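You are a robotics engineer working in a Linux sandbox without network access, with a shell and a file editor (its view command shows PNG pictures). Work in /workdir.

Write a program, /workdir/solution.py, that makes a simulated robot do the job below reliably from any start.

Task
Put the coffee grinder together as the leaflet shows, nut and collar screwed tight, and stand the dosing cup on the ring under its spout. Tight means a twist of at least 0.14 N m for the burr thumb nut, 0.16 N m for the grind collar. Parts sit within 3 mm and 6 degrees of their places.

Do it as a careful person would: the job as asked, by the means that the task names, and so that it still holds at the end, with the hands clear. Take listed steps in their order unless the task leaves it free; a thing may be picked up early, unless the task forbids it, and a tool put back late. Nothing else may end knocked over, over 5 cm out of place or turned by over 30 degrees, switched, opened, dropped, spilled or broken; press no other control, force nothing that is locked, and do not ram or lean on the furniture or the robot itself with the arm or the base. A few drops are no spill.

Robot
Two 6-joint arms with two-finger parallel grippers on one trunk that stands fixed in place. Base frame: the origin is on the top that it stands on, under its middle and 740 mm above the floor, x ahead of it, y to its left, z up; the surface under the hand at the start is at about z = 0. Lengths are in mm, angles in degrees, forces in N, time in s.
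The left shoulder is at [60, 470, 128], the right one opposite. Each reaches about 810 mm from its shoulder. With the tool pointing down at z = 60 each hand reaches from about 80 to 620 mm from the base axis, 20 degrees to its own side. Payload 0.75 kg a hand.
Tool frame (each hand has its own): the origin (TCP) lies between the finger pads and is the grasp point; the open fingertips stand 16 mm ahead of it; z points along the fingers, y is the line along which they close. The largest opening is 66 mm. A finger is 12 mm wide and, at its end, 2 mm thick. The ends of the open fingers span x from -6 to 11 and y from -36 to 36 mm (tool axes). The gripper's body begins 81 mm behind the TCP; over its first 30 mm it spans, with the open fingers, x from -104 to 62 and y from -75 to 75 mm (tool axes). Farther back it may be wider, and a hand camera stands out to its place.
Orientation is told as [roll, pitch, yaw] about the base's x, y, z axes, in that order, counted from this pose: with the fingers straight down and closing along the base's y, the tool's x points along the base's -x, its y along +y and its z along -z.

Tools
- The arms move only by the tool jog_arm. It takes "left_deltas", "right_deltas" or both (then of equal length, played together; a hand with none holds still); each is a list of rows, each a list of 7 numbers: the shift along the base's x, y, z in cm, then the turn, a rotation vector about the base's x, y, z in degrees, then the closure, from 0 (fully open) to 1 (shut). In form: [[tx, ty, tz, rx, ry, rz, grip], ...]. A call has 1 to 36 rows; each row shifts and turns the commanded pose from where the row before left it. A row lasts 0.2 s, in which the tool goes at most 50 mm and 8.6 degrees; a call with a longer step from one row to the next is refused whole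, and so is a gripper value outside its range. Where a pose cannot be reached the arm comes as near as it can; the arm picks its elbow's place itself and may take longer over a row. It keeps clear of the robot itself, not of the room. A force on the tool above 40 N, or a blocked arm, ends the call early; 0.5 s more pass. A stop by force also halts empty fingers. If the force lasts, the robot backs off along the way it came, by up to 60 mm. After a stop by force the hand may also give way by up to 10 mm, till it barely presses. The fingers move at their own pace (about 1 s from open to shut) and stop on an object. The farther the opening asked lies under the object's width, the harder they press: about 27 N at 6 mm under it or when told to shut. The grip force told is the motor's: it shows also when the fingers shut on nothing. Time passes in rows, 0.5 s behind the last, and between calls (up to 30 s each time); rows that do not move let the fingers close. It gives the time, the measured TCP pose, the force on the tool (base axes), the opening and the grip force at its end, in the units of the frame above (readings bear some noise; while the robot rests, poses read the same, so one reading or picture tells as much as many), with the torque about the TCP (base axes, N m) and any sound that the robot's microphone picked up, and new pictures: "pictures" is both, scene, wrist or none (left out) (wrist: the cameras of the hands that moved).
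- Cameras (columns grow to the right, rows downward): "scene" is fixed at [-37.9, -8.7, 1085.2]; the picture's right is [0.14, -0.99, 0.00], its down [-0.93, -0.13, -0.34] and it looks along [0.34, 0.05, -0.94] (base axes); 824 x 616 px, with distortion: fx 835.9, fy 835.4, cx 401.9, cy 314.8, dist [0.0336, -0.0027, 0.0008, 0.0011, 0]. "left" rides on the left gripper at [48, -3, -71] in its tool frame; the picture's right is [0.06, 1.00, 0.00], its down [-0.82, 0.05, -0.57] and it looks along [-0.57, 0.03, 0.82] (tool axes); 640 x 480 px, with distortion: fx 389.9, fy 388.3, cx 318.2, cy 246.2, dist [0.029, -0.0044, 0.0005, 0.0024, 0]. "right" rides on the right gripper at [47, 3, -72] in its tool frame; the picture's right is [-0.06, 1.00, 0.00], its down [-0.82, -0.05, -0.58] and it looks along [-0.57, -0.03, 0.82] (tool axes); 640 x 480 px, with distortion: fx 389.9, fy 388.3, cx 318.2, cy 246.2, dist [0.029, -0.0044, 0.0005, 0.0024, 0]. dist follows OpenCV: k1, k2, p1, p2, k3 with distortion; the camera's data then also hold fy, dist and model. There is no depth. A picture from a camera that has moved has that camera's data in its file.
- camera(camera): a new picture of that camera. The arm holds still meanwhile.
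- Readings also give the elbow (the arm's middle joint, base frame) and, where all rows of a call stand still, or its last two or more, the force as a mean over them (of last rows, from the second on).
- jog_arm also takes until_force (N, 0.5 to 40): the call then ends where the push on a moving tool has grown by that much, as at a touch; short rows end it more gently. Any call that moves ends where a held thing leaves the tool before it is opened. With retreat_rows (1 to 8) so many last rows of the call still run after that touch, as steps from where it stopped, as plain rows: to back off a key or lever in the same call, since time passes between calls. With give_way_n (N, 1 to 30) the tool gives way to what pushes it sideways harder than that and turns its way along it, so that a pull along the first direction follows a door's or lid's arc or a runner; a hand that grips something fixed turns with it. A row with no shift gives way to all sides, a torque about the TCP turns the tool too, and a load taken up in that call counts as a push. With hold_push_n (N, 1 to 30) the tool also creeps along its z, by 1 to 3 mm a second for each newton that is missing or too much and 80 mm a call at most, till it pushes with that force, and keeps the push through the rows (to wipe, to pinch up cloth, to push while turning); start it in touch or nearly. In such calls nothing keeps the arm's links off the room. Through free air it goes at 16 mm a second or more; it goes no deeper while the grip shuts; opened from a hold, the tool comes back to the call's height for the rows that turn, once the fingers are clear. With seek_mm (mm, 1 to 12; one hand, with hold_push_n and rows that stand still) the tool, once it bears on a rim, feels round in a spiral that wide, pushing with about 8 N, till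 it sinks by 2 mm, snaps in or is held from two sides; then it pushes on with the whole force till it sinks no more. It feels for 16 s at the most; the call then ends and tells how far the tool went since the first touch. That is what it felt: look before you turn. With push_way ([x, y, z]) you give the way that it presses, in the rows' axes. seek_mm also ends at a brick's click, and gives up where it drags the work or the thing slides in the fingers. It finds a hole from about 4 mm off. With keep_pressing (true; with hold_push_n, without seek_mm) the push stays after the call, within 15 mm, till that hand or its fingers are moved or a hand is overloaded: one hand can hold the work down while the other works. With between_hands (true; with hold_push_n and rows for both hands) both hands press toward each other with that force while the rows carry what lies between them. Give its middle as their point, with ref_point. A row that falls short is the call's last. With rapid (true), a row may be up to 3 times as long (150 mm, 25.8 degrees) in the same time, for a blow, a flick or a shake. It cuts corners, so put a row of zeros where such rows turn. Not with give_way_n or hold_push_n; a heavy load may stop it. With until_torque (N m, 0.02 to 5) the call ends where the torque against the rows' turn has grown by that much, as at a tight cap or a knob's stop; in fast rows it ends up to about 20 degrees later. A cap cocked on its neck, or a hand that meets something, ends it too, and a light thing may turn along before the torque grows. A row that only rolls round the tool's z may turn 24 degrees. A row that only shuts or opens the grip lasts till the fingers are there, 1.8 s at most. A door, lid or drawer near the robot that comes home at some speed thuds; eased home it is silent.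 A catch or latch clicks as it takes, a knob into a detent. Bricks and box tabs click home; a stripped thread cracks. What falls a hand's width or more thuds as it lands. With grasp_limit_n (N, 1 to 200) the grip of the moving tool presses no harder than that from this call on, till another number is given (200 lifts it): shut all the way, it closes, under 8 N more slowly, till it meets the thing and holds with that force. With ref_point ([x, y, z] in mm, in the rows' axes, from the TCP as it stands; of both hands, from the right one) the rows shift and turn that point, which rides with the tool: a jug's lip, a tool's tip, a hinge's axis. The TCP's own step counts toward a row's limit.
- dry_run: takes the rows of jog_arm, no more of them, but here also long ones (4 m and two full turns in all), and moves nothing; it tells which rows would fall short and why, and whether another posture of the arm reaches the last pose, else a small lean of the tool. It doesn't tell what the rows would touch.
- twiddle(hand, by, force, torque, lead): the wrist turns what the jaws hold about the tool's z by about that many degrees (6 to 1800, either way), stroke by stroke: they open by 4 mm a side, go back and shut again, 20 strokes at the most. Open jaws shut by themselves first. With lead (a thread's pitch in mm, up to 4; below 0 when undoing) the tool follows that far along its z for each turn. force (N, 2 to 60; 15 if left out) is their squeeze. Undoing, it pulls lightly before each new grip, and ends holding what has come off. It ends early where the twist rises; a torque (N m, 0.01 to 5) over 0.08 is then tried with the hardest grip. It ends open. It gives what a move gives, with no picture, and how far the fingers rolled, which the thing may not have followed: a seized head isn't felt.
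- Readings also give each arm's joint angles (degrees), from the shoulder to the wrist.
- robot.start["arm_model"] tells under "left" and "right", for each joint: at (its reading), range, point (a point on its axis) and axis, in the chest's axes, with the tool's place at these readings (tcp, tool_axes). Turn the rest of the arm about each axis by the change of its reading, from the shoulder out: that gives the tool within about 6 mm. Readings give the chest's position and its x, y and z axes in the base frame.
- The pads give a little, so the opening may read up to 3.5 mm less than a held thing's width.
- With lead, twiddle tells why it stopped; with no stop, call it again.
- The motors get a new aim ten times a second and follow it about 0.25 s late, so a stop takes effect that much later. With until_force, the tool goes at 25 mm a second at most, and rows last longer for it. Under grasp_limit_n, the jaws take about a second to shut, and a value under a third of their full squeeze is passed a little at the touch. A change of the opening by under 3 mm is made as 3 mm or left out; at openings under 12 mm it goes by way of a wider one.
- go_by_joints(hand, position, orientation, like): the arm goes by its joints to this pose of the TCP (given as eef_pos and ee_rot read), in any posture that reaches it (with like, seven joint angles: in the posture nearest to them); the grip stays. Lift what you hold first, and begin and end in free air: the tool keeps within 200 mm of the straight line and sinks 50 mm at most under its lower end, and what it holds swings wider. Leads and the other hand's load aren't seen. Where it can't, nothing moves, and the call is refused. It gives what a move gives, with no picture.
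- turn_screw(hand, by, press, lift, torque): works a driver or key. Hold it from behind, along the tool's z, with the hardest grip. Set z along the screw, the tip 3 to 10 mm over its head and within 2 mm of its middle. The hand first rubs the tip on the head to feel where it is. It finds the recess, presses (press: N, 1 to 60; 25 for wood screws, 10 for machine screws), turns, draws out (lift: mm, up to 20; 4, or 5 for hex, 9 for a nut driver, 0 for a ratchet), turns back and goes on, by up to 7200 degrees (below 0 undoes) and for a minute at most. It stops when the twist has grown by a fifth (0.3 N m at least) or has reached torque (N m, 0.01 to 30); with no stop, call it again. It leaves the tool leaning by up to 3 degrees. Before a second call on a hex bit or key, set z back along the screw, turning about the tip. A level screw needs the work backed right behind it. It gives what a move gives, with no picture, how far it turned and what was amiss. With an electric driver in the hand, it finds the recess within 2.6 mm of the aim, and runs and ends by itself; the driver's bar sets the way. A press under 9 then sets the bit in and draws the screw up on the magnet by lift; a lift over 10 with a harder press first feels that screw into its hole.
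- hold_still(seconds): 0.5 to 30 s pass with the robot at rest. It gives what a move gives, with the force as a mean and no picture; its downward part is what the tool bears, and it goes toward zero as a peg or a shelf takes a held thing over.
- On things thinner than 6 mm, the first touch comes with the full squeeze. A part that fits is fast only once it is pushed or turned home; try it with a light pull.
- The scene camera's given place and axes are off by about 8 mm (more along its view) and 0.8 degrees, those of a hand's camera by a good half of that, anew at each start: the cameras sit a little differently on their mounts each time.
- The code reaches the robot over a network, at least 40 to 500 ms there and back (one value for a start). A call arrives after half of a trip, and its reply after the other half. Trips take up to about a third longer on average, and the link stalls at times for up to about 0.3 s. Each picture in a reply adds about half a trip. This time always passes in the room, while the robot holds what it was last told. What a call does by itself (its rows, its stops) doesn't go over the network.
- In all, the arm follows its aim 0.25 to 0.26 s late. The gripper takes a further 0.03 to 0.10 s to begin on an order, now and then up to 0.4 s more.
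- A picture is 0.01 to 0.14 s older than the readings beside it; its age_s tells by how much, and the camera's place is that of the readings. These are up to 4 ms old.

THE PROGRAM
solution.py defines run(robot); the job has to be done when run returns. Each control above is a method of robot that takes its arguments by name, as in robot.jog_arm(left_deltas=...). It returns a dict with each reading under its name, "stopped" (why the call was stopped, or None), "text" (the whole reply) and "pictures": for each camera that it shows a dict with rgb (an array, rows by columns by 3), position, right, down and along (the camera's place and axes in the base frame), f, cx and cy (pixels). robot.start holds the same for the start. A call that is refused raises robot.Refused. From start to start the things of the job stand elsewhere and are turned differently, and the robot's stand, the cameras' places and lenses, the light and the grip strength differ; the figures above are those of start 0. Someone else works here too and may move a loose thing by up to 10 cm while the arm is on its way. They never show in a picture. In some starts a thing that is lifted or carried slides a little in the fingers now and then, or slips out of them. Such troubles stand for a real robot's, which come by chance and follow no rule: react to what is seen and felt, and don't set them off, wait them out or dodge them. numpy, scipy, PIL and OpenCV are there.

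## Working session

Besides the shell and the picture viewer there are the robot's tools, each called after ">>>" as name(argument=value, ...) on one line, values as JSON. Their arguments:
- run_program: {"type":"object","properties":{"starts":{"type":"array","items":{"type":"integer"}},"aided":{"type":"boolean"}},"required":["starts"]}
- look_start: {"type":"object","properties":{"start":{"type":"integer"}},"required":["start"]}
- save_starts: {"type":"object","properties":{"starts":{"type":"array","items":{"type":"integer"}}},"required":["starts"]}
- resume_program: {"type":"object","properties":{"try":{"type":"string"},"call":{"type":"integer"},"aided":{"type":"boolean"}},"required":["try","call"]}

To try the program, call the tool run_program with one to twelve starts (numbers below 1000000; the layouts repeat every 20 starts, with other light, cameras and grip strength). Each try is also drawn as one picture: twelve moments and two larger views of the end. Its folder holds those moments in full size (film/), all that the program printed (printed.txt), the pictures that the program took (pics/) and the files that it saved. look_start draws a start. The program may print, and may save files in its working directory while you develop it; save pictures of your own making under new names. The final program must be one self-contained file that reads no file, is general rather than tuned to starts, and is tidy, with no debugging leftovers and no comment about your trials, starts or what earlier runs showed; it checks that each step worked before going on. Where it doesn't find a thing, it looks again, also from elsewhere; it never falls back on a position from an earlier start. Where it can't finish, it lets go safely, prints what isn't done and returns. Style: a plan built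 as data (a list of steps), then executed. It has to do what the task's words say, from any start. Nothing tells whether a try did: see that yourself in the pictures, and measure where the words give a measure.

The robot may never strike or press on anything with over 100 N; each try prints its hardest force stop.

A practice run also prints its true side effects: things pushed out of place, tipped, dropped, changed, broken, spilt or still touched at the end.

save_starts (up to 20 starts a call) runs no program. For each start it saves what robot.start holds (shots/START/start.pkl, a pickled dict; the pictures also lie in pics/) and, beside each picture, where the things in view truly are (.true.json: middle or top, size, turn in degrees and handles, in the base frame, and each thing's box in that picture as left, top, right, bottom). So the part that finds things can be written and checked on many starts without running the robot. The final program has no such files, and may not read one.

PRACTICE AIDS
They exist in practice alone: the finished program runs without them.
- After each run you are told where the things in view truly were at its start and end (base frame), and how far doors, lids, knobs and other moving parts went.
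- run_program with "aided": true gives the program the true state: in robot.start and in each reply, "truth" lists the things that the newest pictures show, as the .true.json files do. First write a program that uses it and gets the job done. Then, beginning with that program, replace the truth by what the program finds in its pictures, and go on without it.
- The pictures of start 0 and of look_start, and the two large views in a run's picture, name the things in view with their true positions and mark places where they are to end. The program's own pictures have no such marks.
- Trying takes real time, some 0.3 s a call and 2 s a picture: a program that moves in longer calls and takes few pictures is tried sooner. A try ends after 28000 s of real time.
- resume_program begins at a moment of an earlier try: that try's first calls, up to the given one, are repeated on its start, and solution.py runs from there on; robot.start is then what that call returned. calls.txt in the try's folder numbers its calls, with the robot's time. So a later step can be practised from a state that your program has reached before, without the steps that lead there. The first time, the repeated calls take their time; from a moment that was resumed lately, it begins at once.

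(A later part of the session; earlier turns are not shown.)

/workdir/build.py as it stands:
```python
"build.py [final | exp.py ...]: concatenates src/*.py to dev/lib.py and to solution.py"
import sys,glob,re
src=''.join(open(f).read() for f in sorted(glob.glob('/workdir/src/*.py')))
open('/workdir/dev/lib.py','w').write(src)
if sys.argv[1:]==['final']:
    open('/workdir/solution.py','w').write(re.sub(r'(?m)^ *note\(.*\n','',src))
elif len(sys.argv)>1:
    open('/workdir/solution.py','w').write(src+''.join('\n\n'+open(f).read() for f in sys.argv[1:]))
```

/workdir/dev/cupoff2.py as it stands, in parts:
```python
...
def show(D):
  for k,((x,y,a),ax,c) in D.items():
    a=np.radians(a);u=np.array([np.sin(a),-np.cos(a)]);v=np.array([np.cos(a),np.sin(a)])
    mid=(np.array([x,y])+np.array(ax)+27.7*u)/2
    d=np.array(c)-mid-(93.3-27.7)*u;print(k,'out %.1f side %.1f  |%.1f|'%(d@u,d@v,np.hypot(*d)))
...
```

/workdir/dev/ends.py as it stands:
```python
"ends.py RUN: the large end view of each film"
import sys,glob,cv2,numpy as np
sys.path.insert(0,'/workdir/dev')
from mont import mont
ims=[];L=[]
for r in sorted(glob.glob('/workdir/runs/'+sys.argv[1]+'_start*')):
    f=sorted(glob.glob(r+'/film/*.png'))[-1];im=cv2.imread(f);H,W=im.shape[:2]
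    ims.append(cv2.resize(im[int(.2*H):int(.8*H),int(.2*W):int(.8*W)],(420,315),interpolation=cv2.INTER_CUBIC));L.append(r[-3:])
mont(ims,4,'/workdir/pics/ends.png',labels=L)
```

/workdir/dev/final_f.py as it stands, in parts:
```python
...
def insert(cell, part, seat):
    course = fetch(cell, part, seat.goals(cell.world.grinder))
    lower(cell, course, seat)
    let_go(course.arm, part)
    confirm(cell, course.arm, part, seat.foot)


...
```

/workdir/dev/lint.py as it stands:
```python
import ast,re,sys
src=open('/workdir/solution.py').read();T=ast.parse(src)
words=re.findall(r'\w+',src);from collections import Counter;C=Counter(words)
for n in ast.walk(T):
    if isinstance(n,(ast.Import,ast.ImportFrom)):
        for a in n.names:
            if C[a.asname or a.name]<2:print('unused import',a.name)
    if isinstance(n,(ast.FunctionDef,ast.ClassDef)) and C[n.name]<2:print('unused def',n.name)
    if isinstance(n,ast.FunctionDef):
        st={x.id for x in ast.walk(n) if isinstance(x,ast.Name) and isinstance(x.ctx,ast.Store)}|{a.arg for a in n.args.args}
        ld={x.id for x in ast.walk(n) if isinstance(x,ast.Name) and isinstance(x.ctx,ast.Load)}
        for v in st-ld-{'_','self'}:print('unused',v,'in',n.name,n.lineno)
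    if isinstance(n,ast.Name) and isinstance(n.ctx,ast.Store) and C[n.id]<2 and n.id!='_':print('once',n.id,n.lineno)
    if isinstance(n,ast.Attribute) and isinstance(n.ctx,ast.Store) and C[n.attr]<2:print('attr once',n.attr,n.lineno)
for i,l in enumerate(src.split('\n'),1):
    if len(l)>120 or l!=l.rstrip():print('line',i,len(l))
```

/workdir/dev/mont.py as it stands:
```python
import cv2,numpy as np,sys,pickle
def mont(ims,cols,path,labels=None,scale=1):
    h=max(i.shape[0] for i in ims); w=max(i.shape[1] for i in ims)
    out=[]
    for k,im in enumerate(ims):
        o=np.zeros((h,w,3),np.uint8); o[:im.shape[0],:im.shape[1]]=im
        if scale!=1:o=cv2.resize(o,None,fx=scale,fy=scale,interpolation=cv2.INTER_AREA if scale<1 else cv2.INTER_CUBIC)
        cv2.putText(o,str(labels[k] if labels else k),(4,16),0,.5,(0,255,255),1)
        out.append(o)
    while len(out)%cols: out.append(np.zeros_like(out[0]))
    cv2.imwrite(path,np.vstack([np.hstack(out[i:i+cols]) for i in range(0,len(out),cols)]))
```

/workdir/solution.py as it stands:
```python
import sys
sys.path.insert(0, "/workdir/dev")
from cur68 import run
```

```bash
cd /workdir; for d in runs/074_*; do echo "## $d"; grep -h "STAGED\|BESIDE\|TROUBLE\|lowered\|coil\|FORGET\|FOUND\|STOP" $d/log.txt | cut -c1-150; done
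```

```text
## runs/074_start442
STAGED [ 1.27  1.43 -0.  ]
  BESIDE [1.08 2.59 0.  ]
  lowered [  1.11  23.69 133.9 ] 0 T: inG true [  0.5  24.2 148. ] est [  1.   23.7 146.8] tilt 1 yaw -163.0
   coil 0.73 0.27
STAGED [ 2.39 -0.67 -0.  ]
  lowered [-21.03 -11.53 134.01] 1 T: inG true [-20.4 -11.8 149. ] est [-21.  -11.5 146.9] tilt 1 yaw 65.0
   coil 0.65 0.24
STAGED [ 2.64  0.3  -0.  ]
  lowered [ 21.17 -12.57 135.49] 1 T: inG true [ 20.8 -12.1 150. ] est [ 21.2 -12.6 148.4] tilt 0 yaw 159.0
   coil 0.78 0.3
STAGED [ 1.9   2.26 -0.  ]
  BESIDE [4.1  3.04 0.  ]
  lowered [  0.42   0.2  127.55] 0 T: inG true [ -0.1   0.2 145. ] est [  0.4   0.2 144.6] tilt 1 yaw 131.0
## runs/074_start444
STAGED [-0.76  1.49 -0.  ]
  BESIDE [-0.77  1.87  0.  ]
  lowered [ -0.26  24.34 131.36] 0 T: inG true [ -0.9  24.  146. ] est [ -0.3  24.3 144.3] tilt 1 yaw 121.0
   coil 0.8 0.16
STAGED [-1.64 -2.09 -0.  ]
  BESIDE [-1.87 -2.06  0.  ]
  lowered [-21.03 -12.03 132.66] 0 T: inG true [-21.3 -12.4 146. ] est [-21.  -12.1 145.6] tilt 1 yaw -124.0
   coil 0.75 0.08
   coil 0.72 0.28
STAGED [-0.13  2.75 -0.  ]
  BESIDE [-0.26  3.05  0.  ]
  lowered [ 20.54 -11.81 133.6 ] 0 T: inG true [ 20.7 -11.6 148. ] est [ 20.6 -11.8 146.5] tilt 1 yaw 72.0
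   coil 0.74 0.28
STAGED [ 0.2  -2.71 -0.  ]
  BESIDE [-0.3  -4.68  0.  ]
  lowered [  0.14  -0.66 128.33] 1 T: inG true [ -0.5  -1.  146. ] est [  0.1  -0.7 145.3] tilt 1 yaw 112.0
## runs/074_start451
STAGED [-0.19 -2.64 -0.  ]
  BESIDE [-1.88 -3.56  0.  ]
  lowered [ -0.21  23.87 132.07] 0 T: inG true [ -0.2  23.  146. ] est [ -0.2  23.9 145. ] tilt 1 yaw 51.0
   coil 0.8 0.23
STAGED [ 2.02 -0.21 -0.  ]
  lowered [-21.33 -12.58 132.37] 0 T: inG true [-20.5 -12.3 146. ] est [-21.3 -12.6 145.3] tilt 0 yaw 63.0
   coil 0.74 0.28
STAGED [-1.68 -0.44 -0.  ]
  BESIDE [-3.1  -1.58  0.  ]
  lowered [ 20.92 -12.21 132.01] 0 T: inG true [ 21.5 -12.7 146. ] est [ 20.9 -12.2 144.9] tilt 1 yaw 156.0
   coil 0.78 0.25
STAGED [ 0.1  -2.95 -0.  ]
  BESIDE [-1.38 -3.98  0.  ]
  lowered [ -0.82  -0.86 126.29] 0 T: inG true [ -0.1  -1.  144. ] est [ -1.   -1.1 143.3] tilt 0 yaw 138.0
## runs/074_start452
STAGED [ 1.43 -0.79 -0.  ]
  lowered [ -0.41  23.81 132.37] 0 T: inG true [ -1.  24. 147.] est [ -0.4  23.8 145.3] tilt 1 yaw -132.0
   coil 0.75 0.25
STAGED [ 1.74  1.09 -0.  ]
  BESIDE [3.42 0.08 0.  ]
  lowered [-19.86 -11.79 133.43] 0 T: inG true [-21. -12. 147.] est [-20.  -11.9 146.3] tilt 1 yaw -77.0
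   coil 0.77 0.27
STAGED [ 2.72 -0.2  -0.  ]
  BESIDE [4.04 0.9  0.  ]
  lowered [ 21.09 -11.93 132.41] 0 T: inG true [ 21. -12. 146.] est [ 21.1 -11.9 145.3] tilt 0 yaw -41.0
   coil 0.77 0.25
STAGED [-0.62  2.08 -0.  ]
  lowered [  0.62   0.22 127.25] 0 T: inG true [  0.   0. 144.] est [  0.6   0.2 144.3] tilt 0 yaw -94.0
## runs/074_start455
STAGED [-0.24  2.69 -0.  ]
  BESIDE [-1.48  3.06  0.  ]
  lowered [ -0.3   23.83 135.2 ] 1 T: inG true [ -0.6  23.9 150. ] est [ -0.3  23.9 148.1] tilt 1 yaw 156.0
   coil 0.77 0.29
STAGED [ 1.16 -1.17 -0.  ]
  lowered [-20.91 -11.69 131.99] 0 T: inG true [-20.3 -11.2 146. ] est [-20.8 -11.7 144.9] tilt 0 yaw 47.0
   coil 0.68 0.15
STAGED [ 0.34  1.74 -0.  ]
  BESIDE [1.31 2.2  0.  ]
  lowered [ 20.94 -12.07 134.65] 1 T: inG true [ 21.9 -12.1 149. ] est [ 20.9 -12.  147.6] tilt 4 yaw -146.0
   coil None None
   coil 0.7 0.22
STAGED [-2.62  0.26 -0.  ]
  BESIDE [-3.79  0.76  0.  ]
  lowered [ -0.48   0.9  126.95] 0 T: inG true [  0.2  -0.1 144. ] est [ -0.5   0.8 144. ] tilt 0 yaw 93.0
## runs/074_start456
STAGED [ 1.68  2.13 -0.  ]
  BESIDE [2.99 1.1  0.  ]
  lowered [  0.86  23.3  132.61] 0 T: inG true [  1.   23.9 147. ] est [  0.8  23.3 145.5] tilt 1 yaw -2.0
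   coil 0.75 0.31
STAGED [-1.39  0.12 -0.  ]
  lowered [-20.36 -12.72 133.14] 0 T: inG true [-19.8 -12.4 147. ] est [-20.4 -12.7 146. ] tilt 0 yaw -67.0
   coil 0.75 0.3
STAGED [ 1.09 -1.1  -0.  ]
  lowered [ 21.59 -12.69 132.36] 0 T: inG true [ 20.4 -13.  147. ] est [ 21.5 -12.6 145.3] tilt 1 yaw -62.0
   coil 0.75 None
   coil 0.63 0.26
STAGED [ 2.34 -0.71 -0.  ]
  lowered [  0.68  -0.68 126.79] 0 T: inG true [  0.5  -0.5 144. ] est [  0.6  -0.6 143.8] tilt 0 yaw -8.0
## runs/074_start457
STAGED [-2.15  0.18 -0.  ]
  lowered [ -0.26  24.26 132.04] 1 T: inG true [ -0.2  24.2 146. ] est [ -0.3  24.3 144.9] tilt 0 yaw 132.0
   coil 0.75 0.24
STAGED [-1.16 -1.67 -0.  ]
  BESIDE [-0.45 -3.6   0.  ]
  lowered [-20.47 -12.66 132.92] 0 T: inG true [-20.2 -12.5 147. ] est [-20.6 -12.7 145.8] tilt 0 yaw -77.0
   coil 0.62 0.32
STAGED [ 1.31 -1.66 -0.  ]
  BESIDE [ 2.49 -3.34  0.  ]
  lowered [ 22.02 -13.3  133.47] 0 T: inG true [ 20.6 -12.9 147. ] est [ 22.  -13.3 146.4] tilt 1 yaw -136.0
   coil 0.61 None
   coil 0.69 0.3
   coil 0.59 0.18
STAGED [-1.55  0.46 -0.  ]
  lowered [  0.58  -0.84 126.87] 0 T: inG true [  0.7  -0.6 144. ] est [  0.5  -0.7 143.9] tilt 0 yaw 110.0
## runs/074_start458
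STAGED [ 1.87 -0.54 -0.  ]
  lowered [ -0.05  24.04 131.02] 0 T: inG true [ -0.4  24.2 147. ] est [  0.   24.  143.9] tilt 1 yaw -89.0
   coil 0.69 0.22
STAGED [-2.63 -0.57 -0.  ]
  BESIDE [-4.55 -0.55  0.  ]
  lowered [-21.07 -12.12 131.88] 0 T: inG true [-21.7 -12.  146. ] est [-21.1 -12.1 144.8] tilt 0 yaw 75.0
   coil 0.8 0.3
STAGED [-1.71  0.68 -0.  ]
  BESIDE [-3.47 -0.16  0.  ]
  lowered [ 20.36 -12.36 132.16] 0 T: inG true [ 20.5 -11.7 147. ] est [ 20.4 -12.4 145.1] tilt 1 yaw -6.0
   coil 0.75 0.32
STAGED [ 2.52  1.61 -0.  ]
  BESIDE [2.38 1.62 0.  ]
  lowered [ -0.44  -0.1  126.87] 0 T: inG true [ -0.5   0.2 144. ] est [ -0.4  -0.1 143.9] tilt 0 yaw 107.0
```

```bash
cd /workdir; cp -r src src_s15; python3 build.py final; python3 dev/lint.py; awk 'length>120' solution.py | head; grep -c 'note(' solution.py; grep -n "truth\|pickle\|open(" solution.py; (cd /tmp && python3 -B -c "import sys;sys.path.insert(0,'/workdir');import solution;print('ok')"); wc solution.py; cp solution.py dev/final_g.py; diff dev/final_f.py dev/final_g.py | grep -c '^[<>]'; python3 -m pyflakes solution.py 2>&1 | head
```

```text
unused eye in edges 250
unused eye in edges 382
0
ok
  2468  13558 110930 solution.py
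267
python3.13: No module named pyflakes
```

>>> run_program(starts=[460,461,463,465,466,467,468,469,470,473,474,475])

```text
start 460: the program ran to its end; ended at 1931 s after 1232 calls; force stops 0; side effects: none; picture: runs/075_start460/film.png
truly, at the start (base frame, mm): coffee grinder middle [281.0, -39.0, 85.0], turned -88.0 degrees; burr spring middle [383.0, 88.0, 13.0], turned 110.0 degrees; burr spring middle [274.0, 100.0, 13.0], turned 157.0 degrees; burr spring middle [310.0, 175.0, 13.0], turned 147.0 degrees; cone burr middle [140.0, 113.0, 17.0], turned 33.0 degrees; ring burr middle [229.0, 424.0, 15.0], turned -87.0 degrees; bean hopper middle [499.0, -72.0, 34.0], turned 159.0 degrees; hopper lid middle [399.0, -363.0, 14.0], turned 127.0 degrees; dosing cup middle [483.0, -216.0, 29.0], turned 134.0 degrees; burr thumb nut middle [245.0, 135.0, 8.0], turned -128.0 degrees; grind collar middle [274.0, -246.0, 26.0], turned -84.0 degrees; spring block middle [370.0, 225.0, 8.0], turned -90.0 degrees; grinder leaflet middle [567.0, 273.0, 133.0], turned -100.0 degrees
truly, at the end (base frame, mm): coffee grinder middle [281.0, -39.0, 85.0], turned -88.0 degrees; bean hopper middle [309.0, -38.0, 211.0], turned 178.0 degrees; hopper lid middle [309.0, -38.0, 252.0], turned 170.0 degrees; dosing cup middle [215.0, -42.0, 39.0], turned 110.0 degrees; grind collar middle [309.0, -38.0, 163.0], turned -57.0 degrees; spring block middle [370.0, 225.0, 8.0], turned -90.0 degrees; grinder leaflet middle [567.0, 273.0, 133.0], turned -100.0 degrees
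The grinder is assembled and the cup stands under its spout.

start 461: the program ran to its end; ended at 1747 s after 1053 calls; force stops 0; side effects: none; picture: runs/075_start461/film.png
truly, at the start (base frame, mm): coffee grinder middle [305.0, -6.0, 85.0], turned -28.0 degrees; burr spring middle [294.0, 322.0, 13.0], turned -25.0 degrees; burr spring middle [272.0, 194.0, 13.0], turned -6.0 degrees; burr spring middle [136.0, 216.0, 13.0], turned 62.0 degrees; cone burr middle [161.0, 25.0, 17.0], turned -107.0 degrees; ring burr middle [52.0, 301.0, 15.0], turned 162.0 degrees; bean hopper middle [313.0, -330.0, 34.0], turned 167.0 degrees; hopper lid middle [258.0, -241.0, 14.0], turned -22.0 degrees; dosing cup middle [130.0, -288.0, 29.0], turned -30.0 degrees; burr thumb nut middle [384.0, 170.0, 8.0], turned 177.0 degrees; grind collar middle [498.0, -146.0, 26.0], turned -133.0 degrees; spring block middle [320.0, 225.0, 8.0], turned -90.0 degrees; grinder leaflet middle [551.0, 272.0, 133.0], turned -86.0 degrees
truly, at the end (base frame, mm): coffee grinder middle [303.0, -6.0, 85.0], turned -30.0 degrees; bean hopper middle [317.0, 18.0, 211.0], turned -158.0 degrees; hopper lid middle [317.0, 18.0, 252.0], turned 86.0 degrees; dosing cup middle [270.0, -63.0, 39.0], turned 73.0 degrees; grind collar middle [317.0, 18.0, 163.0], turned -69.0 degrees; spring block middle [320.0, 225.0, 8.0], turned -90.0 degrees; grinder leaflet middle [551.0, 272.0, 133.0], turned -86.0 degrees
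The grinder is assembled and the cup stands under its spout.

start 463: the program ran to its end; ended at 1676 s after 1078 calls; force stops 0; side effects: none; picture: runs/075_start463/film.png
truly, at the start (base frame, mm): coffee grinder middle [284.0, -73.0, 85.0], turned 89.0 degrees; burr spring middle [201.0, 145.0, 13.0], turned -70.0 degrees; burr spring middle [313.0, 63.0, 13.0], turned -62.0 degrees; burr spring middle [427.0, -77.0, 13.0], turned 118.0 degrees; cone burr middle [346.0, 128.0, 17.0], turned -64.0 degrees; ring burr middle [268.0, 253.0, 15.0], turned 108.0 degrees; bean hopper middle [408.0, -328.0, 34.0], turned -88.0 degrees; hopper lid middle [198.0, -262.0, 14.0], turned -58.0 degrees; dosing cup middle [206.0, 87.0, 29.0], turned -11.0 degrees; burr thumb nut middle [279.0, 102.0, 8.0], turned -136.0 degrees; grind collar middle [515.0, -58.0, 26.0], turned -37.0 degrees; spring block middle [420.0, 225.0, 8.0], turned -90.0 degrees; grinder leaflet middle [656.0, 334.0, 133.0], turned -92.0 degrees
truly, at the end (base frame, mm): coffee grinder middle [284.0, -73.0, 85.0], turned 89.0 degrees; bean hopper middle [256.0, -73.0, 211.0], turned -42.0 degrees; hopper lid middle [256.0, -73.0, 252.0], turned -49.0 degrees; dosing cup middle [349.0, -75.0, 39.0], turned 154.0 degrees; grind collar middle [256.0, -72.0, 163.0], turned -12.0 degrees; spring block middle [420.0, 225.0, 8.0], turned -90.0 degrees
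The grinder is assembled and the cup stands under its spout.

start 465: the program ran to its end; ended at 2247 s after 1307 calls; force stops 0; side effects: none; picture: runs/075_start465/film.png
truly, at the start (base frame, mm): coffee grinder middle [307.0, 47.0, 85.0], turned -89.0 degrees; burr spring middle [470.0, 117.0, 13.0], turned 57.0 degrees; burr spring middle [501.0, 139.0, 13.0], turned 99.0 degrees; burr spring middle [344.0, 175.0, 13.0], turned -84.0 degrees; cone burr middle [291.0, 498.0, 17.0], turned 132.0 degrees; ring burr middle [393.0, 451.0, 15.0], turned -32.0 degrees; bean hopper middle [443.0, -147.0, 34.0], turned -16.0 degrees; hopper lid middle [433.0, -254.0, 14.0], turned 12.0 degrees; dosing cup middle [259.0, -266.0, 29.0], turned -135.0 degrees; burr thumb nut middle [480.0, 325.0, 8.0], turned -12.0 degrees; grind collar middle [484.0, -3.0, 26.0], turned -61.0 degrees; spring block middle [420.0, 275.0, 8.0], turned -90.0 degrees; grinder leaflet middle [632.0, 393.0, 133.0], turned -88.0 degrees
truly, at the end (base frame, mm): coffee grinder middle [306.0, 48.0, 85.0], turned -89.0 degrees; bean hopper middle [334.0, 48.0, 211.0], turned 4.0 degrees; hopper lid middle [334.0, 48.0, 252.0], turned -24.0 degrees; dosing cup middle [242.0, 47.0, 39.0], turned -176.0 degrees; grind collar middle [334.0, 49.0, 163.0], turned -56.0 degrees; spring block middle [420.0, 275.0, 8.0], turned -90.0 degrees
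The grinder is assembled and the cup stands under its spout.

start 466: the program ran to its end; ended at 2186 s after 1325 calls; force stops 0; side effects: none; picture: runs/075_start466/film.png
truly, at the start (base frame, mm): coffee grinder middle [326.0, -40.0, 85.0], turned -120.0 degrees; burr spring middle [453.0, 124.0, 13.0], turned 81.0 degrees; burr spring middle [411.0, 427.0, 13.0], turned 167.0 degrees; burr spring middle [497.0, 199.0, 13.0], turned -37.0 degrees; cone burr middle [171.0, 366.0, 17.0], turned 7.0 degrees; ring burr middle [271.0, 285.0, 15.0], turned -17.0 degrees; bean hopper middle [210.0, -383.0, 34.0], turned 22.0 degrees; hopper lid middle [220.0, -270.0, 14.0], turned 27.0 degrees; dosing cup middle [547.0, -11.0, 29.0], turned 143.0 degrees; burr thumb nut middle [244.0, 159.0, 8.0], turned -89.0 degrees; grind collar middle [527.0, -135.0, 26.0], turned 174.0 degrees; spring block middle [420.0, 225.0, 8.0], turned -90.0 degrees; grinder leaflet middle [644.0, 328.0, 133.0], turned -86.0 degrees
truly, at the end (base frame, mm): coffee grinder middle [326.0, -40.0, 85.0], turned -120.0 degrees; bean hopper middle [350.0, -54.0, 211.0], turned 170.0 degrees; hopper lid middle [351.0, -54.0, 252.0], turned 34.0 degrees; dosing cup middle [270.0, -7.0, 39.0], turned 167.0 degrees; grind collar middle [350.0, -54.0, 163.0], turned -174.0 degrees; spring block middle [420.0, 225.0, 8.0], turned -90.0 degrees
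The grinder is assembled and the cup stands under its spout.

start 467: the program ran to its end; ended at 1685 s after 1058 calls; force stops 0; side effects: none; picture: runs/075_start467/film.png
truly, at the start (base frame, mm): coffee grinder middle [236.0, 122.0, 85.0], turned -83.0 degrees; burr spring middle [351.0, 1.0, 13.0], turned 18.0 degrees; burr spring middle [263.0, 412.0, 13.0], turned -123.0 degrees; burr spring middle [74.0, 186.0, 13.0], turned 146.0 degrees; cone burr middle [403.0, 187.0, 17.0], turned -166.0 degrees; ring burr middle [255.0, 509.0, 15.0], turned 93.0 degrees; bean hopper middle [296.0, -283.0, 34.0], turned -1.0 degrees; hopper lid middle [390.0, -142.0, 14.0], turned 74.0 degrees; dosing cup middle [459.0, 21.0, 29.0], turned 126.0 degrees; burr thumb nut middle [232.0, 294.0, 8.0], turned 71.0 degrees; grind collar middle [274.0, -130.0, 26.0], turned -81.0 degrees; spring block middle [320.0, 325.0, 8.0], turned -90.0 degrees; grinder leaflet middle [555.0, 370.0, 133.0], turned -91.0 degrees
truly, at the end (base frame, mm): coffee grinder middle [237.0, 129.0, 85.0], turned -84.0 degrees; bean hopper middle [265.0, 132.0, 211.0], turned 118.0 degrees; hopper lid middle [265.0, 133.0, 252.0], turned 169.0 degrees; dosing cup middle [173.0, 123.0, 39.0], turned 118.0 degrees; grind collar middle [265.0, 132.0, 163.0], turned -63.0 degrees; spring block middle [320.0, 325.0, 8.0], turned -90.0 degrees; grinder leaflet middle [555.0, 370.0, 133.0], turned -91.0 degrees
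The grinder is assembled and the cup stands under its spout.

start 468: the program ran to its end; ended at 1805 s after 1194 calls; force stops 0; side effects: none; picture: runs/075_start468/film.png
truly, at the start (base frame, mm): coffee grinder middle [281.0, 126.0, 85.0], turned -99.0 degrees; burr spring middle [131.0, 157.0, 13.0], turned -73.0 degrees; burr spring middle [420.0, 255.0, 13.0], turned 22.0 degrees; burr spring middle [245.0, 251.0, 13.0], turned 69.0 degrees; cone burr middle [455.0, 39.0, 17.0], turned 111.0 degrees; ring burr middle [219.0, 335.0, 15.0], turned 49.0 degrees; bean hopper middle [473.0, -166.0, 34.0], turned -17.0 degrees; hopper lid middle [192.0, -186.0, 14.0], turned -132.0 degrees; dosing cup middle [336.0, -13.0, 29.0], turned 95.0 degrees; burr thumb nut middle [310.0, -83.0, 8.0], turned 39.0 degrees; grind collar middle [335.0, -178.0, 26.0], turned 108.0 degrees; spring block middle [370.0, 325.0, 8.0], turned -90.0 degrees; grinder leaflet middle [592.0, 385.0, 133.0], turned -88.0 degrees
truly, at the end (base frame, mm): coffee grinder middle [279.0, 135.0, 85.0], turned -104.0 degrees; bean hopper middle [306.0, 128.0, 211.0], turned -35.0 degrees; hopper lid middle [305.0, 128.0, 252.0], turned -104.0 degrees; dosing cup middle [215.0, 151.0, 39.0], turned 66.0 degrees; grind collar middle [306.0, 128.0, 163.0], turned 126.0 degrees; spring block middle [370.0, 325.0, 8.0], turned -90.0 degrees; grinder leaflet middle [592.0, 385.0, 133.0], turned -88.0 degrees
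The grinder is assembled and the cup stands under its spout.

start 469: the program ran to its end; ended at 2460 s after 1439 calls; force stops 0; side effects: none; picture: runs/075_start469/film.png
truly, at the start (base frame, mm): coffee grinder middle [235.0, -11.0, 85.0], turned 95.0 degrees; burr spring middle [112.0, 265.0, 13.0], turned 3.0 degrees; burr spring middle [265.0, 232.0, 13.0], turned 158.0 degrees; burr spring middle [189.0, 134.0, 13.0], turned 52.0 degrees; cone burr middle [331.0, 399.0, 17.0], turned 170.0 degrees; ring burr middle [238.0, 317.0, 15.0], turned 59.0 degrees; bean hopper middle [233.0, -412.0, 34.0], turned 39.0 degrees; hopper lid middle [171.0, -186.0, 14.0], turned 61.0 degrees; dosing cup middle [-2.0, -136.0, 29.0], turned -59.0 degrees; burr thumb nut middle [243.0, 142.0, 8.0], turned 48.0 degrees; grind collar middle [318.0, -165.0, 26.0], turned -167.0 degrees; spring block middle [320.0, 225.0, 8.0], turned -90.0 degrees; grinder leaflet middle [517.0, 329.0, 133.0], turned -94.0 degrees
truly, at the end (base frame, mm): coffee grinder middle [235.0, -11.0, 85.0], turned 95.0 degrees; bean hopper middle [207.0, -13.0, 211.0], turned 89.0 degrees; hopper lid middle [207.0, -13.0, 252.0], turned 82.0 degrees; dosing cup middle [300.0, -4.0, 39.0], turned -13.0 degrees; grind collar middle [207.0, -13.0, 163.0], turned -111.0 degrees; spring block middle [320.0, 225.0, 8.0], turned -90.0 degrees; grinder leaflet middle [517.0, 329.0, 133.0], turned -94.0 degrees
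The grinder is assembled and the cup stands under its spout.

start 470: the program ran to its end; ended at 1897 s after 1106 calls; force stops 0; side effects: none; picture: runs/075_start470/film.png
truly, at the start (base frame, mm): coffee grinder middle [362.0, 50.0, 85.0], turned -90.0 degrees; burr spring middle [389.0, -56.0, 13.0], turned -175.0 degrees; burr spring middle [348.0, 169.0, 13.0], turned 47.0 degrees; cone burr middle [178.0, 98.0, 17.0], turned -175.0 degrees; ring burr middle [400.0, 471.0, 15.0], turned -56.0 degrees; bean hopper middle [192.0, -174.0, 34.0], turned -176.0 degrees; hopper lid middle [338.0, -152.0, 14.0], turned -56.0 degrees; dosing cup middle [366.0, -334.0, 29.0], turned -29.0 degrees; burr thumb nut middle [474.0, 247.0, 8.0], turned 154.0 degrees; grind collar middle [508.0, -82.0, 26.0], turned -9.0 degrees; spring block middle [420.0, 275.0, 8.0], turned -90.0 degrees
truly, at the end (base frame, mm): coffee grinder middle [362.0, 48.0, 85.0], turned -90.0 degrees; bean hopper middle [391.0, 49.0, 211.0], turned -150.0 degrees; hopper lid middle [391.0, 49.0, 252.0], turned -37.0 degrees; dosing cup middle [297.0, 49.0, 39.0], turned -42.0 degrees; grind collar middle [390.0, 49.0, 163.0], turned -70.0 degrees; spring block middle [420.0, 275.0, 8.0], turned -90.0 degrees
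The grinder is assembled and the cup stands under its spout.

start 473: the program ran to its end; ended at 1968 s after 1277 calls; force stops 0; side effects: none; picture: runs/075_start473/film.png
truly, at the start (base frame, mm): coffee grinder middle [502.0, -21.0, 85.0], turned 72.0 degrees; burr spring middle [326.0, 189.0, 13.0], turned -24.0 degrees; burr spring middle [236.0, 234.0, 13.0], turned -171.0 degrees; burr spring middle [254.0, 299.0, 13.0], turned -171.0 degrees; cone burr middle [434.0, 367.0, 17.0], turned 132.0 degrees; ring burr middle [266.0, 133.0, 15.0], turned 13.0 degrees; bean hopper middle [453.0, -193.0, 34.0], turned -118.0 degrees; hopper lid middle [423.0, -311.0, 14.0], turned -2.0 degrees; dosing cup middle [279.0, -88.0, 29.0], turned 111.0 degrees; burr thumb nut middle [352.0, 4.0, 8.0], turned 164.0 degrees; grind collar middle [197.0, -239.0, 26.0], turned -62.0 degrees; spring block middle [420.0, 225.0, 8.0], turned -90.0 degrees; grinder leaflet middle [650.0, 307.0, 133.0], turned -94.0 degrees
truly, at the end (base frame, mm): coffee grinder middle [501.0, -26.0, 85.0], turned 70.0 degrees; bean hopper middle [475.0, -17.0, 211.0], turned -60.0 degrees; hopper lid middle [475.0, -17.0, 252.0], turned -51.0 degrees; dosing cup middle [562.0, -49.0, 39.0], turned 78.0 degrees; grind collar middle [474.0, -16.0, 163.0], turned -120.0 degrees; spring block middle [420.0, 225.0, 8.0], turned -90.0 degrees
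The grinder is assembled and the cup stands under its spout.

start 474: the program ran to its end; ended at 2187 s after 1172 calls; force stops 0; side effects: none; picture: runs/075_start474/film.png
truly, at the start (base frame, mm): coffee grinder middle [488.0, -73.0, 85.0], turned 130.0 degrees; burr spring middle [293.0, 129.0, 13.0], turned -112.0 degrees; burr spring middle [501.0, 285.0, 13.0], turned -179.0 degrees; burr spring middle [350.0, 194.0, 13.0], turned 152.0 degrees; cone burr middle [511.0, 359.0, 17.0], turned 179.0 degrees; ring burr middle [132.0, 289.0, 15.0], turned 175.0 degrees; bean hopper middle [486.0, -375.0, 34.0], turned -147.0 degrees; hopper lid middle [537.0, -248.0, 14.0], turned -136.0 degrees; dosing cup middle [130.0, -211.0, 29.0], turned 93.0 degrees; burr thumb nut middle [259.0, 50.0, 8.0], turned -161.0 degrees; grind collar middle [198.0, -90.0, 26.0], turned -165.0 degrees; spring block middle [420.0, 225.0, 8.0], turned -90.0 degrees; grinder leaflet middle [648.0, 343.0, 133.0], turned -92.0 degrees
truly, at the end (base frame, mm): coffee grinder middle [488.0, -75.0, 85.0], turned 129.0 degrees; bean hopper middle [466.0, -93.0, 211.0], turned -120.0 degrees; hopper lid middle [466.0, -93.0, 252.0], turned -126.0 degrees; dosing cup middle [538.0, -34.0, 39.0], turned 111.0 degrees; grind collar middle [466.0, -93.0, 163.0], turned -159.0 degrees; spring block middle [420.0, 225.0, 8.0], turned -90.0 degrees
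The grinder is assembled and the cup stands under its spout.

start 475: the program ran to its end; ended at 2060 s after 1239 calls; force stops 0; side effects: none; picture: runs/075_start475/film.png
truly, at the start (base frame, mm): coffee grinder middle [241.0, -151.0, 85.0], turned -75.0 degrees; burr spring middle [314.0, 224.0, 13.0], turned -35.0 degrees; burr spring middle [342.0, 125.0, 13.0], turned 92.0 degrees; burr spring middle [357.0, 284.0, 13.0], turned -156.0 degrees; cone burr middle [170.0, 169.0, 17.0], turned 113.0 degrees; ring burr middle [458.0, 37.0, 15.0], turned -68.0 degrees; bean hopper middle [462.0, -235.0, 34.0], turned 96.0 degrees; hopper lid middle [230.0, -304.0, 14.0], turned -173.0 degrees; dosing cup middle [427.0, -135.0, 29.0], turned -180.0 degrees; burr thumb nut middle [351.0, 1.0, 8.0], turned 79.0 degrees; grind collar middle [335.0, -365.0, 26.0], turned -19.0 degrees; grinder leaflet middle [579.0, 310.0, 133.0], turned -91.0 degrees; spring block middle [420.0, 175.0, 8.0], turned -90.0 degrees
truly, at the end (base frame, mm): coffee grinder middle [241.0, -151.0, 85.0], turned -75.0 degrees; bean hopper middle [268.0, -143.0, 211.0], turned 120.0 degrees; hopper lid middle [268.0, -143.0, 252.0], turned -141.0 degrees; dosing cup middle [178.0, -166.0, 39.0], turned 66.0 degrees; grind collar middle [268.0, -144.0, 163.0], turned 8.0 degrees; grinder leaflet middle [579.0, 310.0, 133.0], turned -91.0 degrees; spring block middle [420.0, 175.0, 8.0], turned -90.0 degrees
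The grinder is assembled and the cup stands under its spout.
```

```bash
cd /workdir; cat dev/cupoff2.py; cat dev/inner.py | head -60; python3 dev/ends.py 075; python3 dev/inner.py 075
```

```text
import numpy as np
def show(D):
  for k,((x,y,a),ax,c) in D.items():
    a=np.radians(a);u=np.array([np.sin(a),-np.cos(a)]);v=np.array([np.cos(a),np.sin(a)])
    mid=(np.array([x,y])+np.array(ax)+27.7*u)/2
    d=np.array(c)-mid-(93.3-27.7)*u;print(k,'out %.1f side %.1f  |%.1f|'%(d@u,d@v,np.hypot(*d)))
if __name__=='__main__':show({240:((281,-39,-88),(309,-38.7),(216,-42)),241:((305,-6,-28),(318.7,18.3),(274,-63)),243:((284,-73,89),(256,-72),(350,-74)),245:((307,46,-89),(335,47),(242,46)),246:((326,-40,-120),(349,-54),(270,-7)),249:((242,-24,88),(214,-23.3),(307,-27)),250:((362,50,-90),(389.7,50),(297,50)),253:((501,-22,72),(474.7,-12.3),(562,-40)),254:((487,-74,130),(466,-92),(538,-33)),255:((241,-151,-75),(268.3,-144),(178,-168)),257:((431,-38,10),(426,-10.5),(443,-101))})
"inner.py RUN: per start, the last picture of the nut turning and pictures near the ring's set-down"
import sys,glob,cv2,json,numpy as np,os
sys.path.insert(0,'/workdir/dev')
from mont import mont
ims=[];L=[]
for r in sorted(glob.glob('/workdir/runs/'+sys.argv[1]+'_start*')):
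    fs=sorted(glob.glob(r+'/pics/*_left.png')+glob.glob(r+'/pics/*_right.png'),key=lambda f:int(os.path.basename(f).split('_')[0]))
    # the first picture in which the ring is held (big blue), then the next of the other camera
    held=None
    for i,f in enumerate(fs):
        im=cv2.imread(f).astype(int)
        blue=((im[...,0]-im[...,2]>35)&(im[...,0]-im[...,1]>20)).mean()
        if blue>.045 and i>70: held=i;break
    if held is None: continue
    hand=fs[held].split('_')[-1]
    j=next(k for k in range(held,len(fs)) if not fs[k].endswith(hand))
    im=cv2.imread(fs[j])[::-1,::-1];H,W=im.shape[:2];im=im[H//2-60:H//2+150,W//2-140:W//2+140]
    ims.append(cv2.resize((255*(im/255.)**.7).astype(np.uint8),(420,315),interpolation=cv2.INTER_CUBIC));L.append(r[-3:]+' '+os.path.basename(fs[j]))
mont(ims,4,'/workdir/pics/inner.png',labels=L)
```

```bash
cd /workdir; python3 -c "
import sys;sys.path.insert(0,'dev')
from cupoff2 import show
show({460:((281,-39,-88),(309,-38),(215,-42)),461:((303,-6,-30),(317,18),(270,-63)),463:((284,-73,89),(256,-72.7),(349,-75)),465:((306,48,-89),(334,48.3),(242,47)),466:((326,-40,-120),(350.3,-54),(270,-7)),467:((237,129,-84),(265,132.3),(173,123)),468:((279,135,-104),(305.7,128),(215,151)),469:((235,-11,95),(207,-13),(300,-4)),470:((362,48,-90),(390.7,49),(297,49)),473:((501,-26,70),(474.7,-16.7),(562,-49)),474:((488,-75,129),(466,-93),(538,-34)),475:((241,-151,-75),(268,-143.3),(178,-166))})"
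```

```text
460 out 0.6 side 0.7  |0.9|
461 out 0.3 side -0.1  |0.3|
463 out -0.4 side -0.8  |0.9|
465 out -1.4 side -0.2  |1.5|
466 out -0.4 side -0.6  |0.7|
467 out -1.1 side -0.5  |1.2|
468 out 0.3 side -0.2  |0.4|
469 out -0.1 side 1.1  |1.1|
470 out -0.1 side -0.5  |0.5|
473 out -0.3 side -0.6  |0.7|
474 out -0.6 side 0.5  |0.7|
475 out -0.7 side -1.6  |1.7|
```

View /workdir/pics/ends.png

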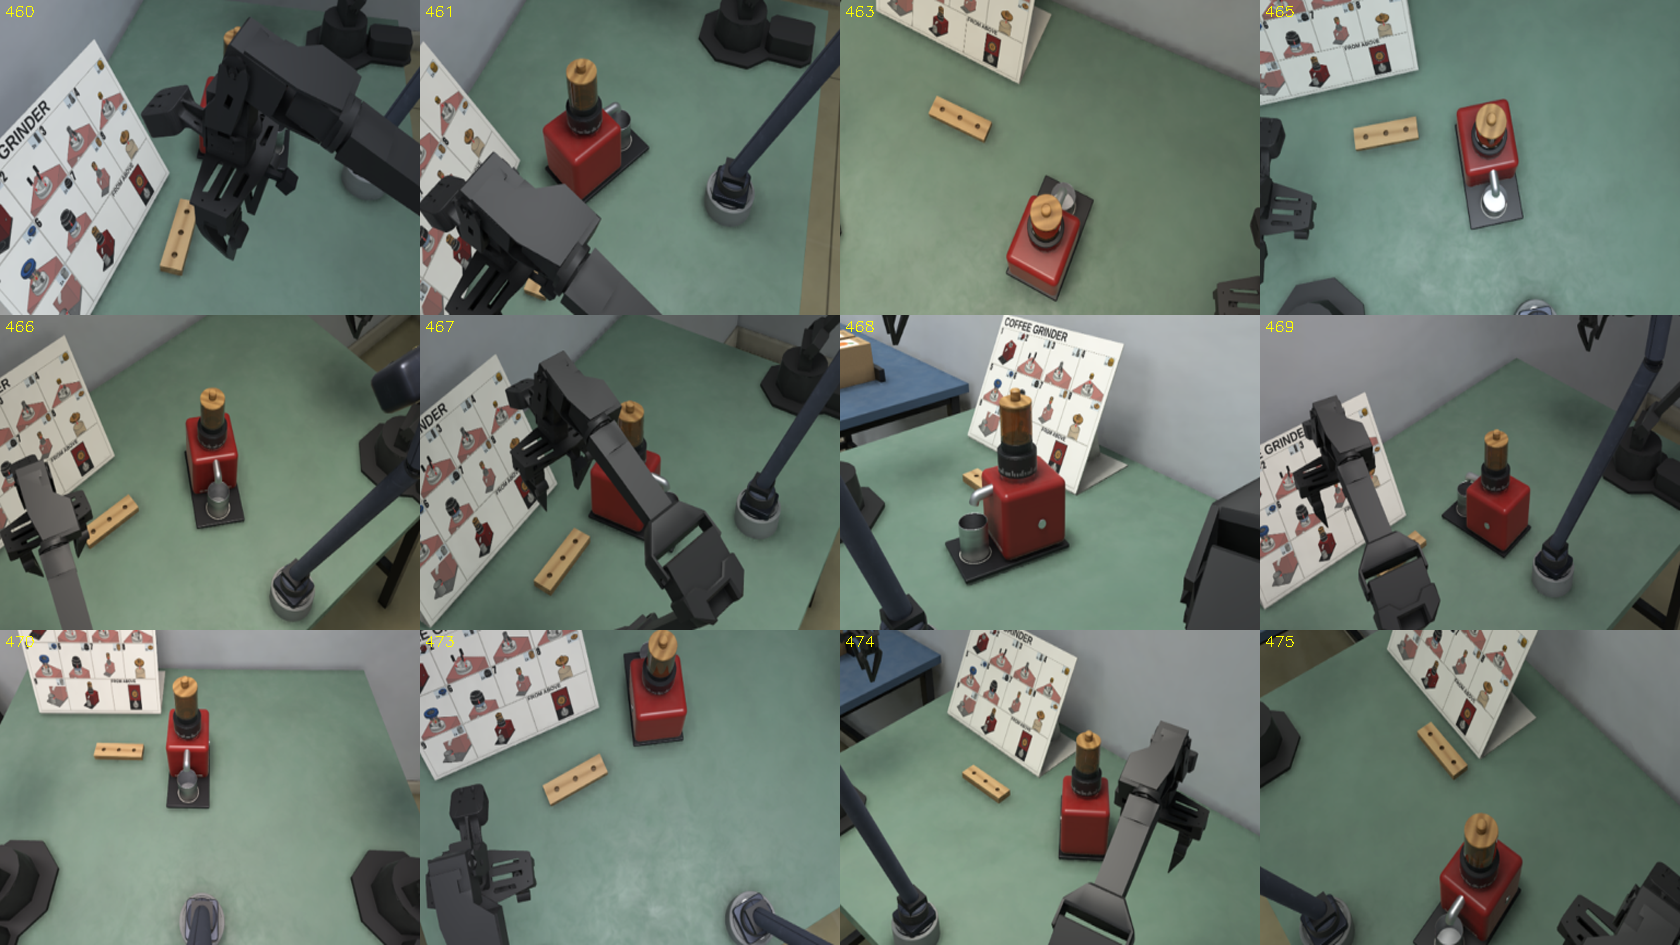

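View /workdir/pics/inner.png

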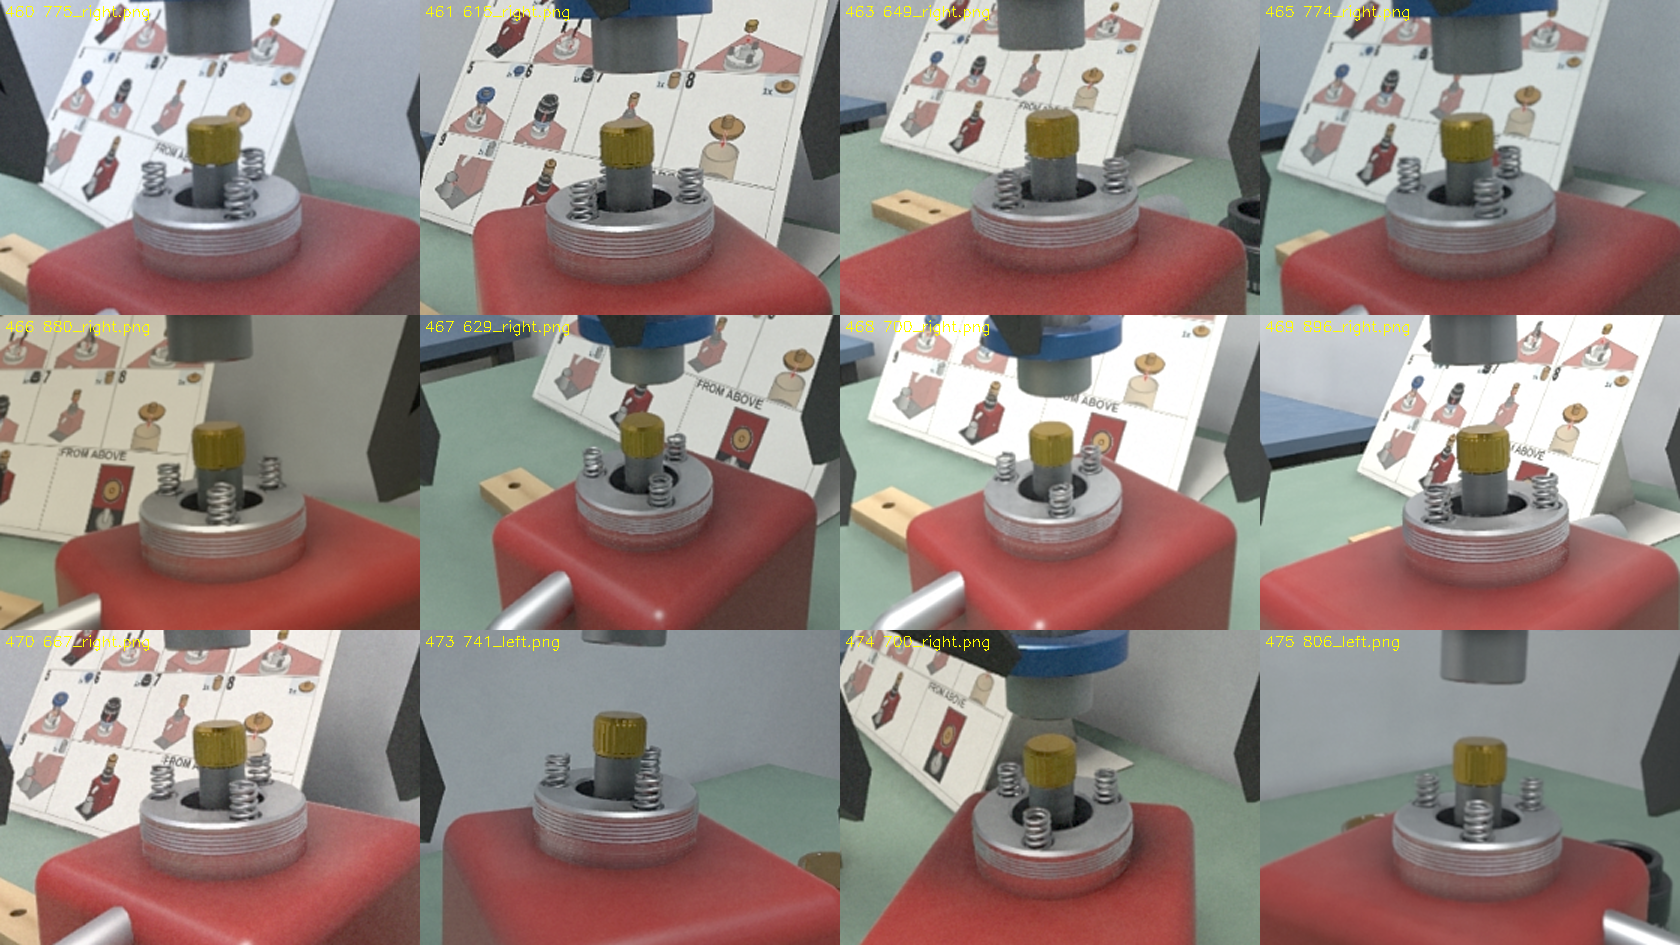

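```bash
cd /workdir; cat > dev/inner2.py <<'EOF'
"inner2.py RUN start:pic ...: the pictures just before a given one"
import sys,glob,cv2,numpy as np,os
sys.path.insert(0,'/workdir/dev')
from mont import mont
ims=[];L=[]
for a in sys.argv[2:]:
    s,n=a.split(':');r='/workdir/runs/%s_start%s'%(sys.argv[1],s)
    fs=sorted(glob.glob(r+'/pics/*_left.png')+glob.glob(r+'/pics/*_right.png'),key=lambda f:int(os.path.basename(f).split('_')[0]))
    j=next(k for k,f in enumerate(fs) if int(os.path.basename(f).split('_')[0])==int(n))
    for k in (j-9,j-8,j-10,j-1):
        im=cv2.imread(fs[k])[::-1,::-1];ims.append(cv2.resize((255*(im/255.)**.7).astype(np.uint8),(420,315),interpolation=cv2.INTER_AREA));L.append(s+' '+os.path.basename(fs[k]))
mont(ims,4,'/workdir/pics/a.png',labels=L)
EOF
python3 dev/inner2.py 075 461:619 463:649 469:896 2>&1 | tail -2; ls runs/075_start461/pics | grep -E '^61[0-9]_.*png'; head -c 600 runs/075_start461/calls.txt; ls runs/075_start461
```

```text
611_left.png
613_left.png
615_right.png
619_left.png
1 2.4 s go_by_joints
2 4.7 s jog_arm
3 6.2 s go_by_joints
4 8.3 s jog_arm
5 9.2 s jog_arm
6 11.1 s jog_arm
7 12.1 s jog_arm
8 13.8 s jog_arm
9 14.7 s jog_arm
10 16.6 s jog_arm
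11 17.5 s jog_arm
12 19.3 s jog_arm
13 20.7 s jog_arm
14 21.6 s jog_arm
15 25.9 s jog_arm
16 26.8 s jog_arm
17 29.8 s jog_arm
18 30.9 s jog_arm
19 35.0 s jog_arm
20 35.9 s jog_arm
21 38.6 s jog_arm
22 39.5 s jog_arm
23 42.3 s jog_arm
24 43.1 s jog_arm
25 46.9 s jog_arm
26 47.8 s jog_arm
27 52.9 s jog_arm
28 53.8 s jog_arm
29 56.0 s jog_arm
30 56.8 s jog_arm
31 59.6 s jog_arm
32 60.9 s jog_arm
33 61.7 s jog_arm
34 66.1 s calls.txt
film
film.png
pics
printed.txt
solution.py
```

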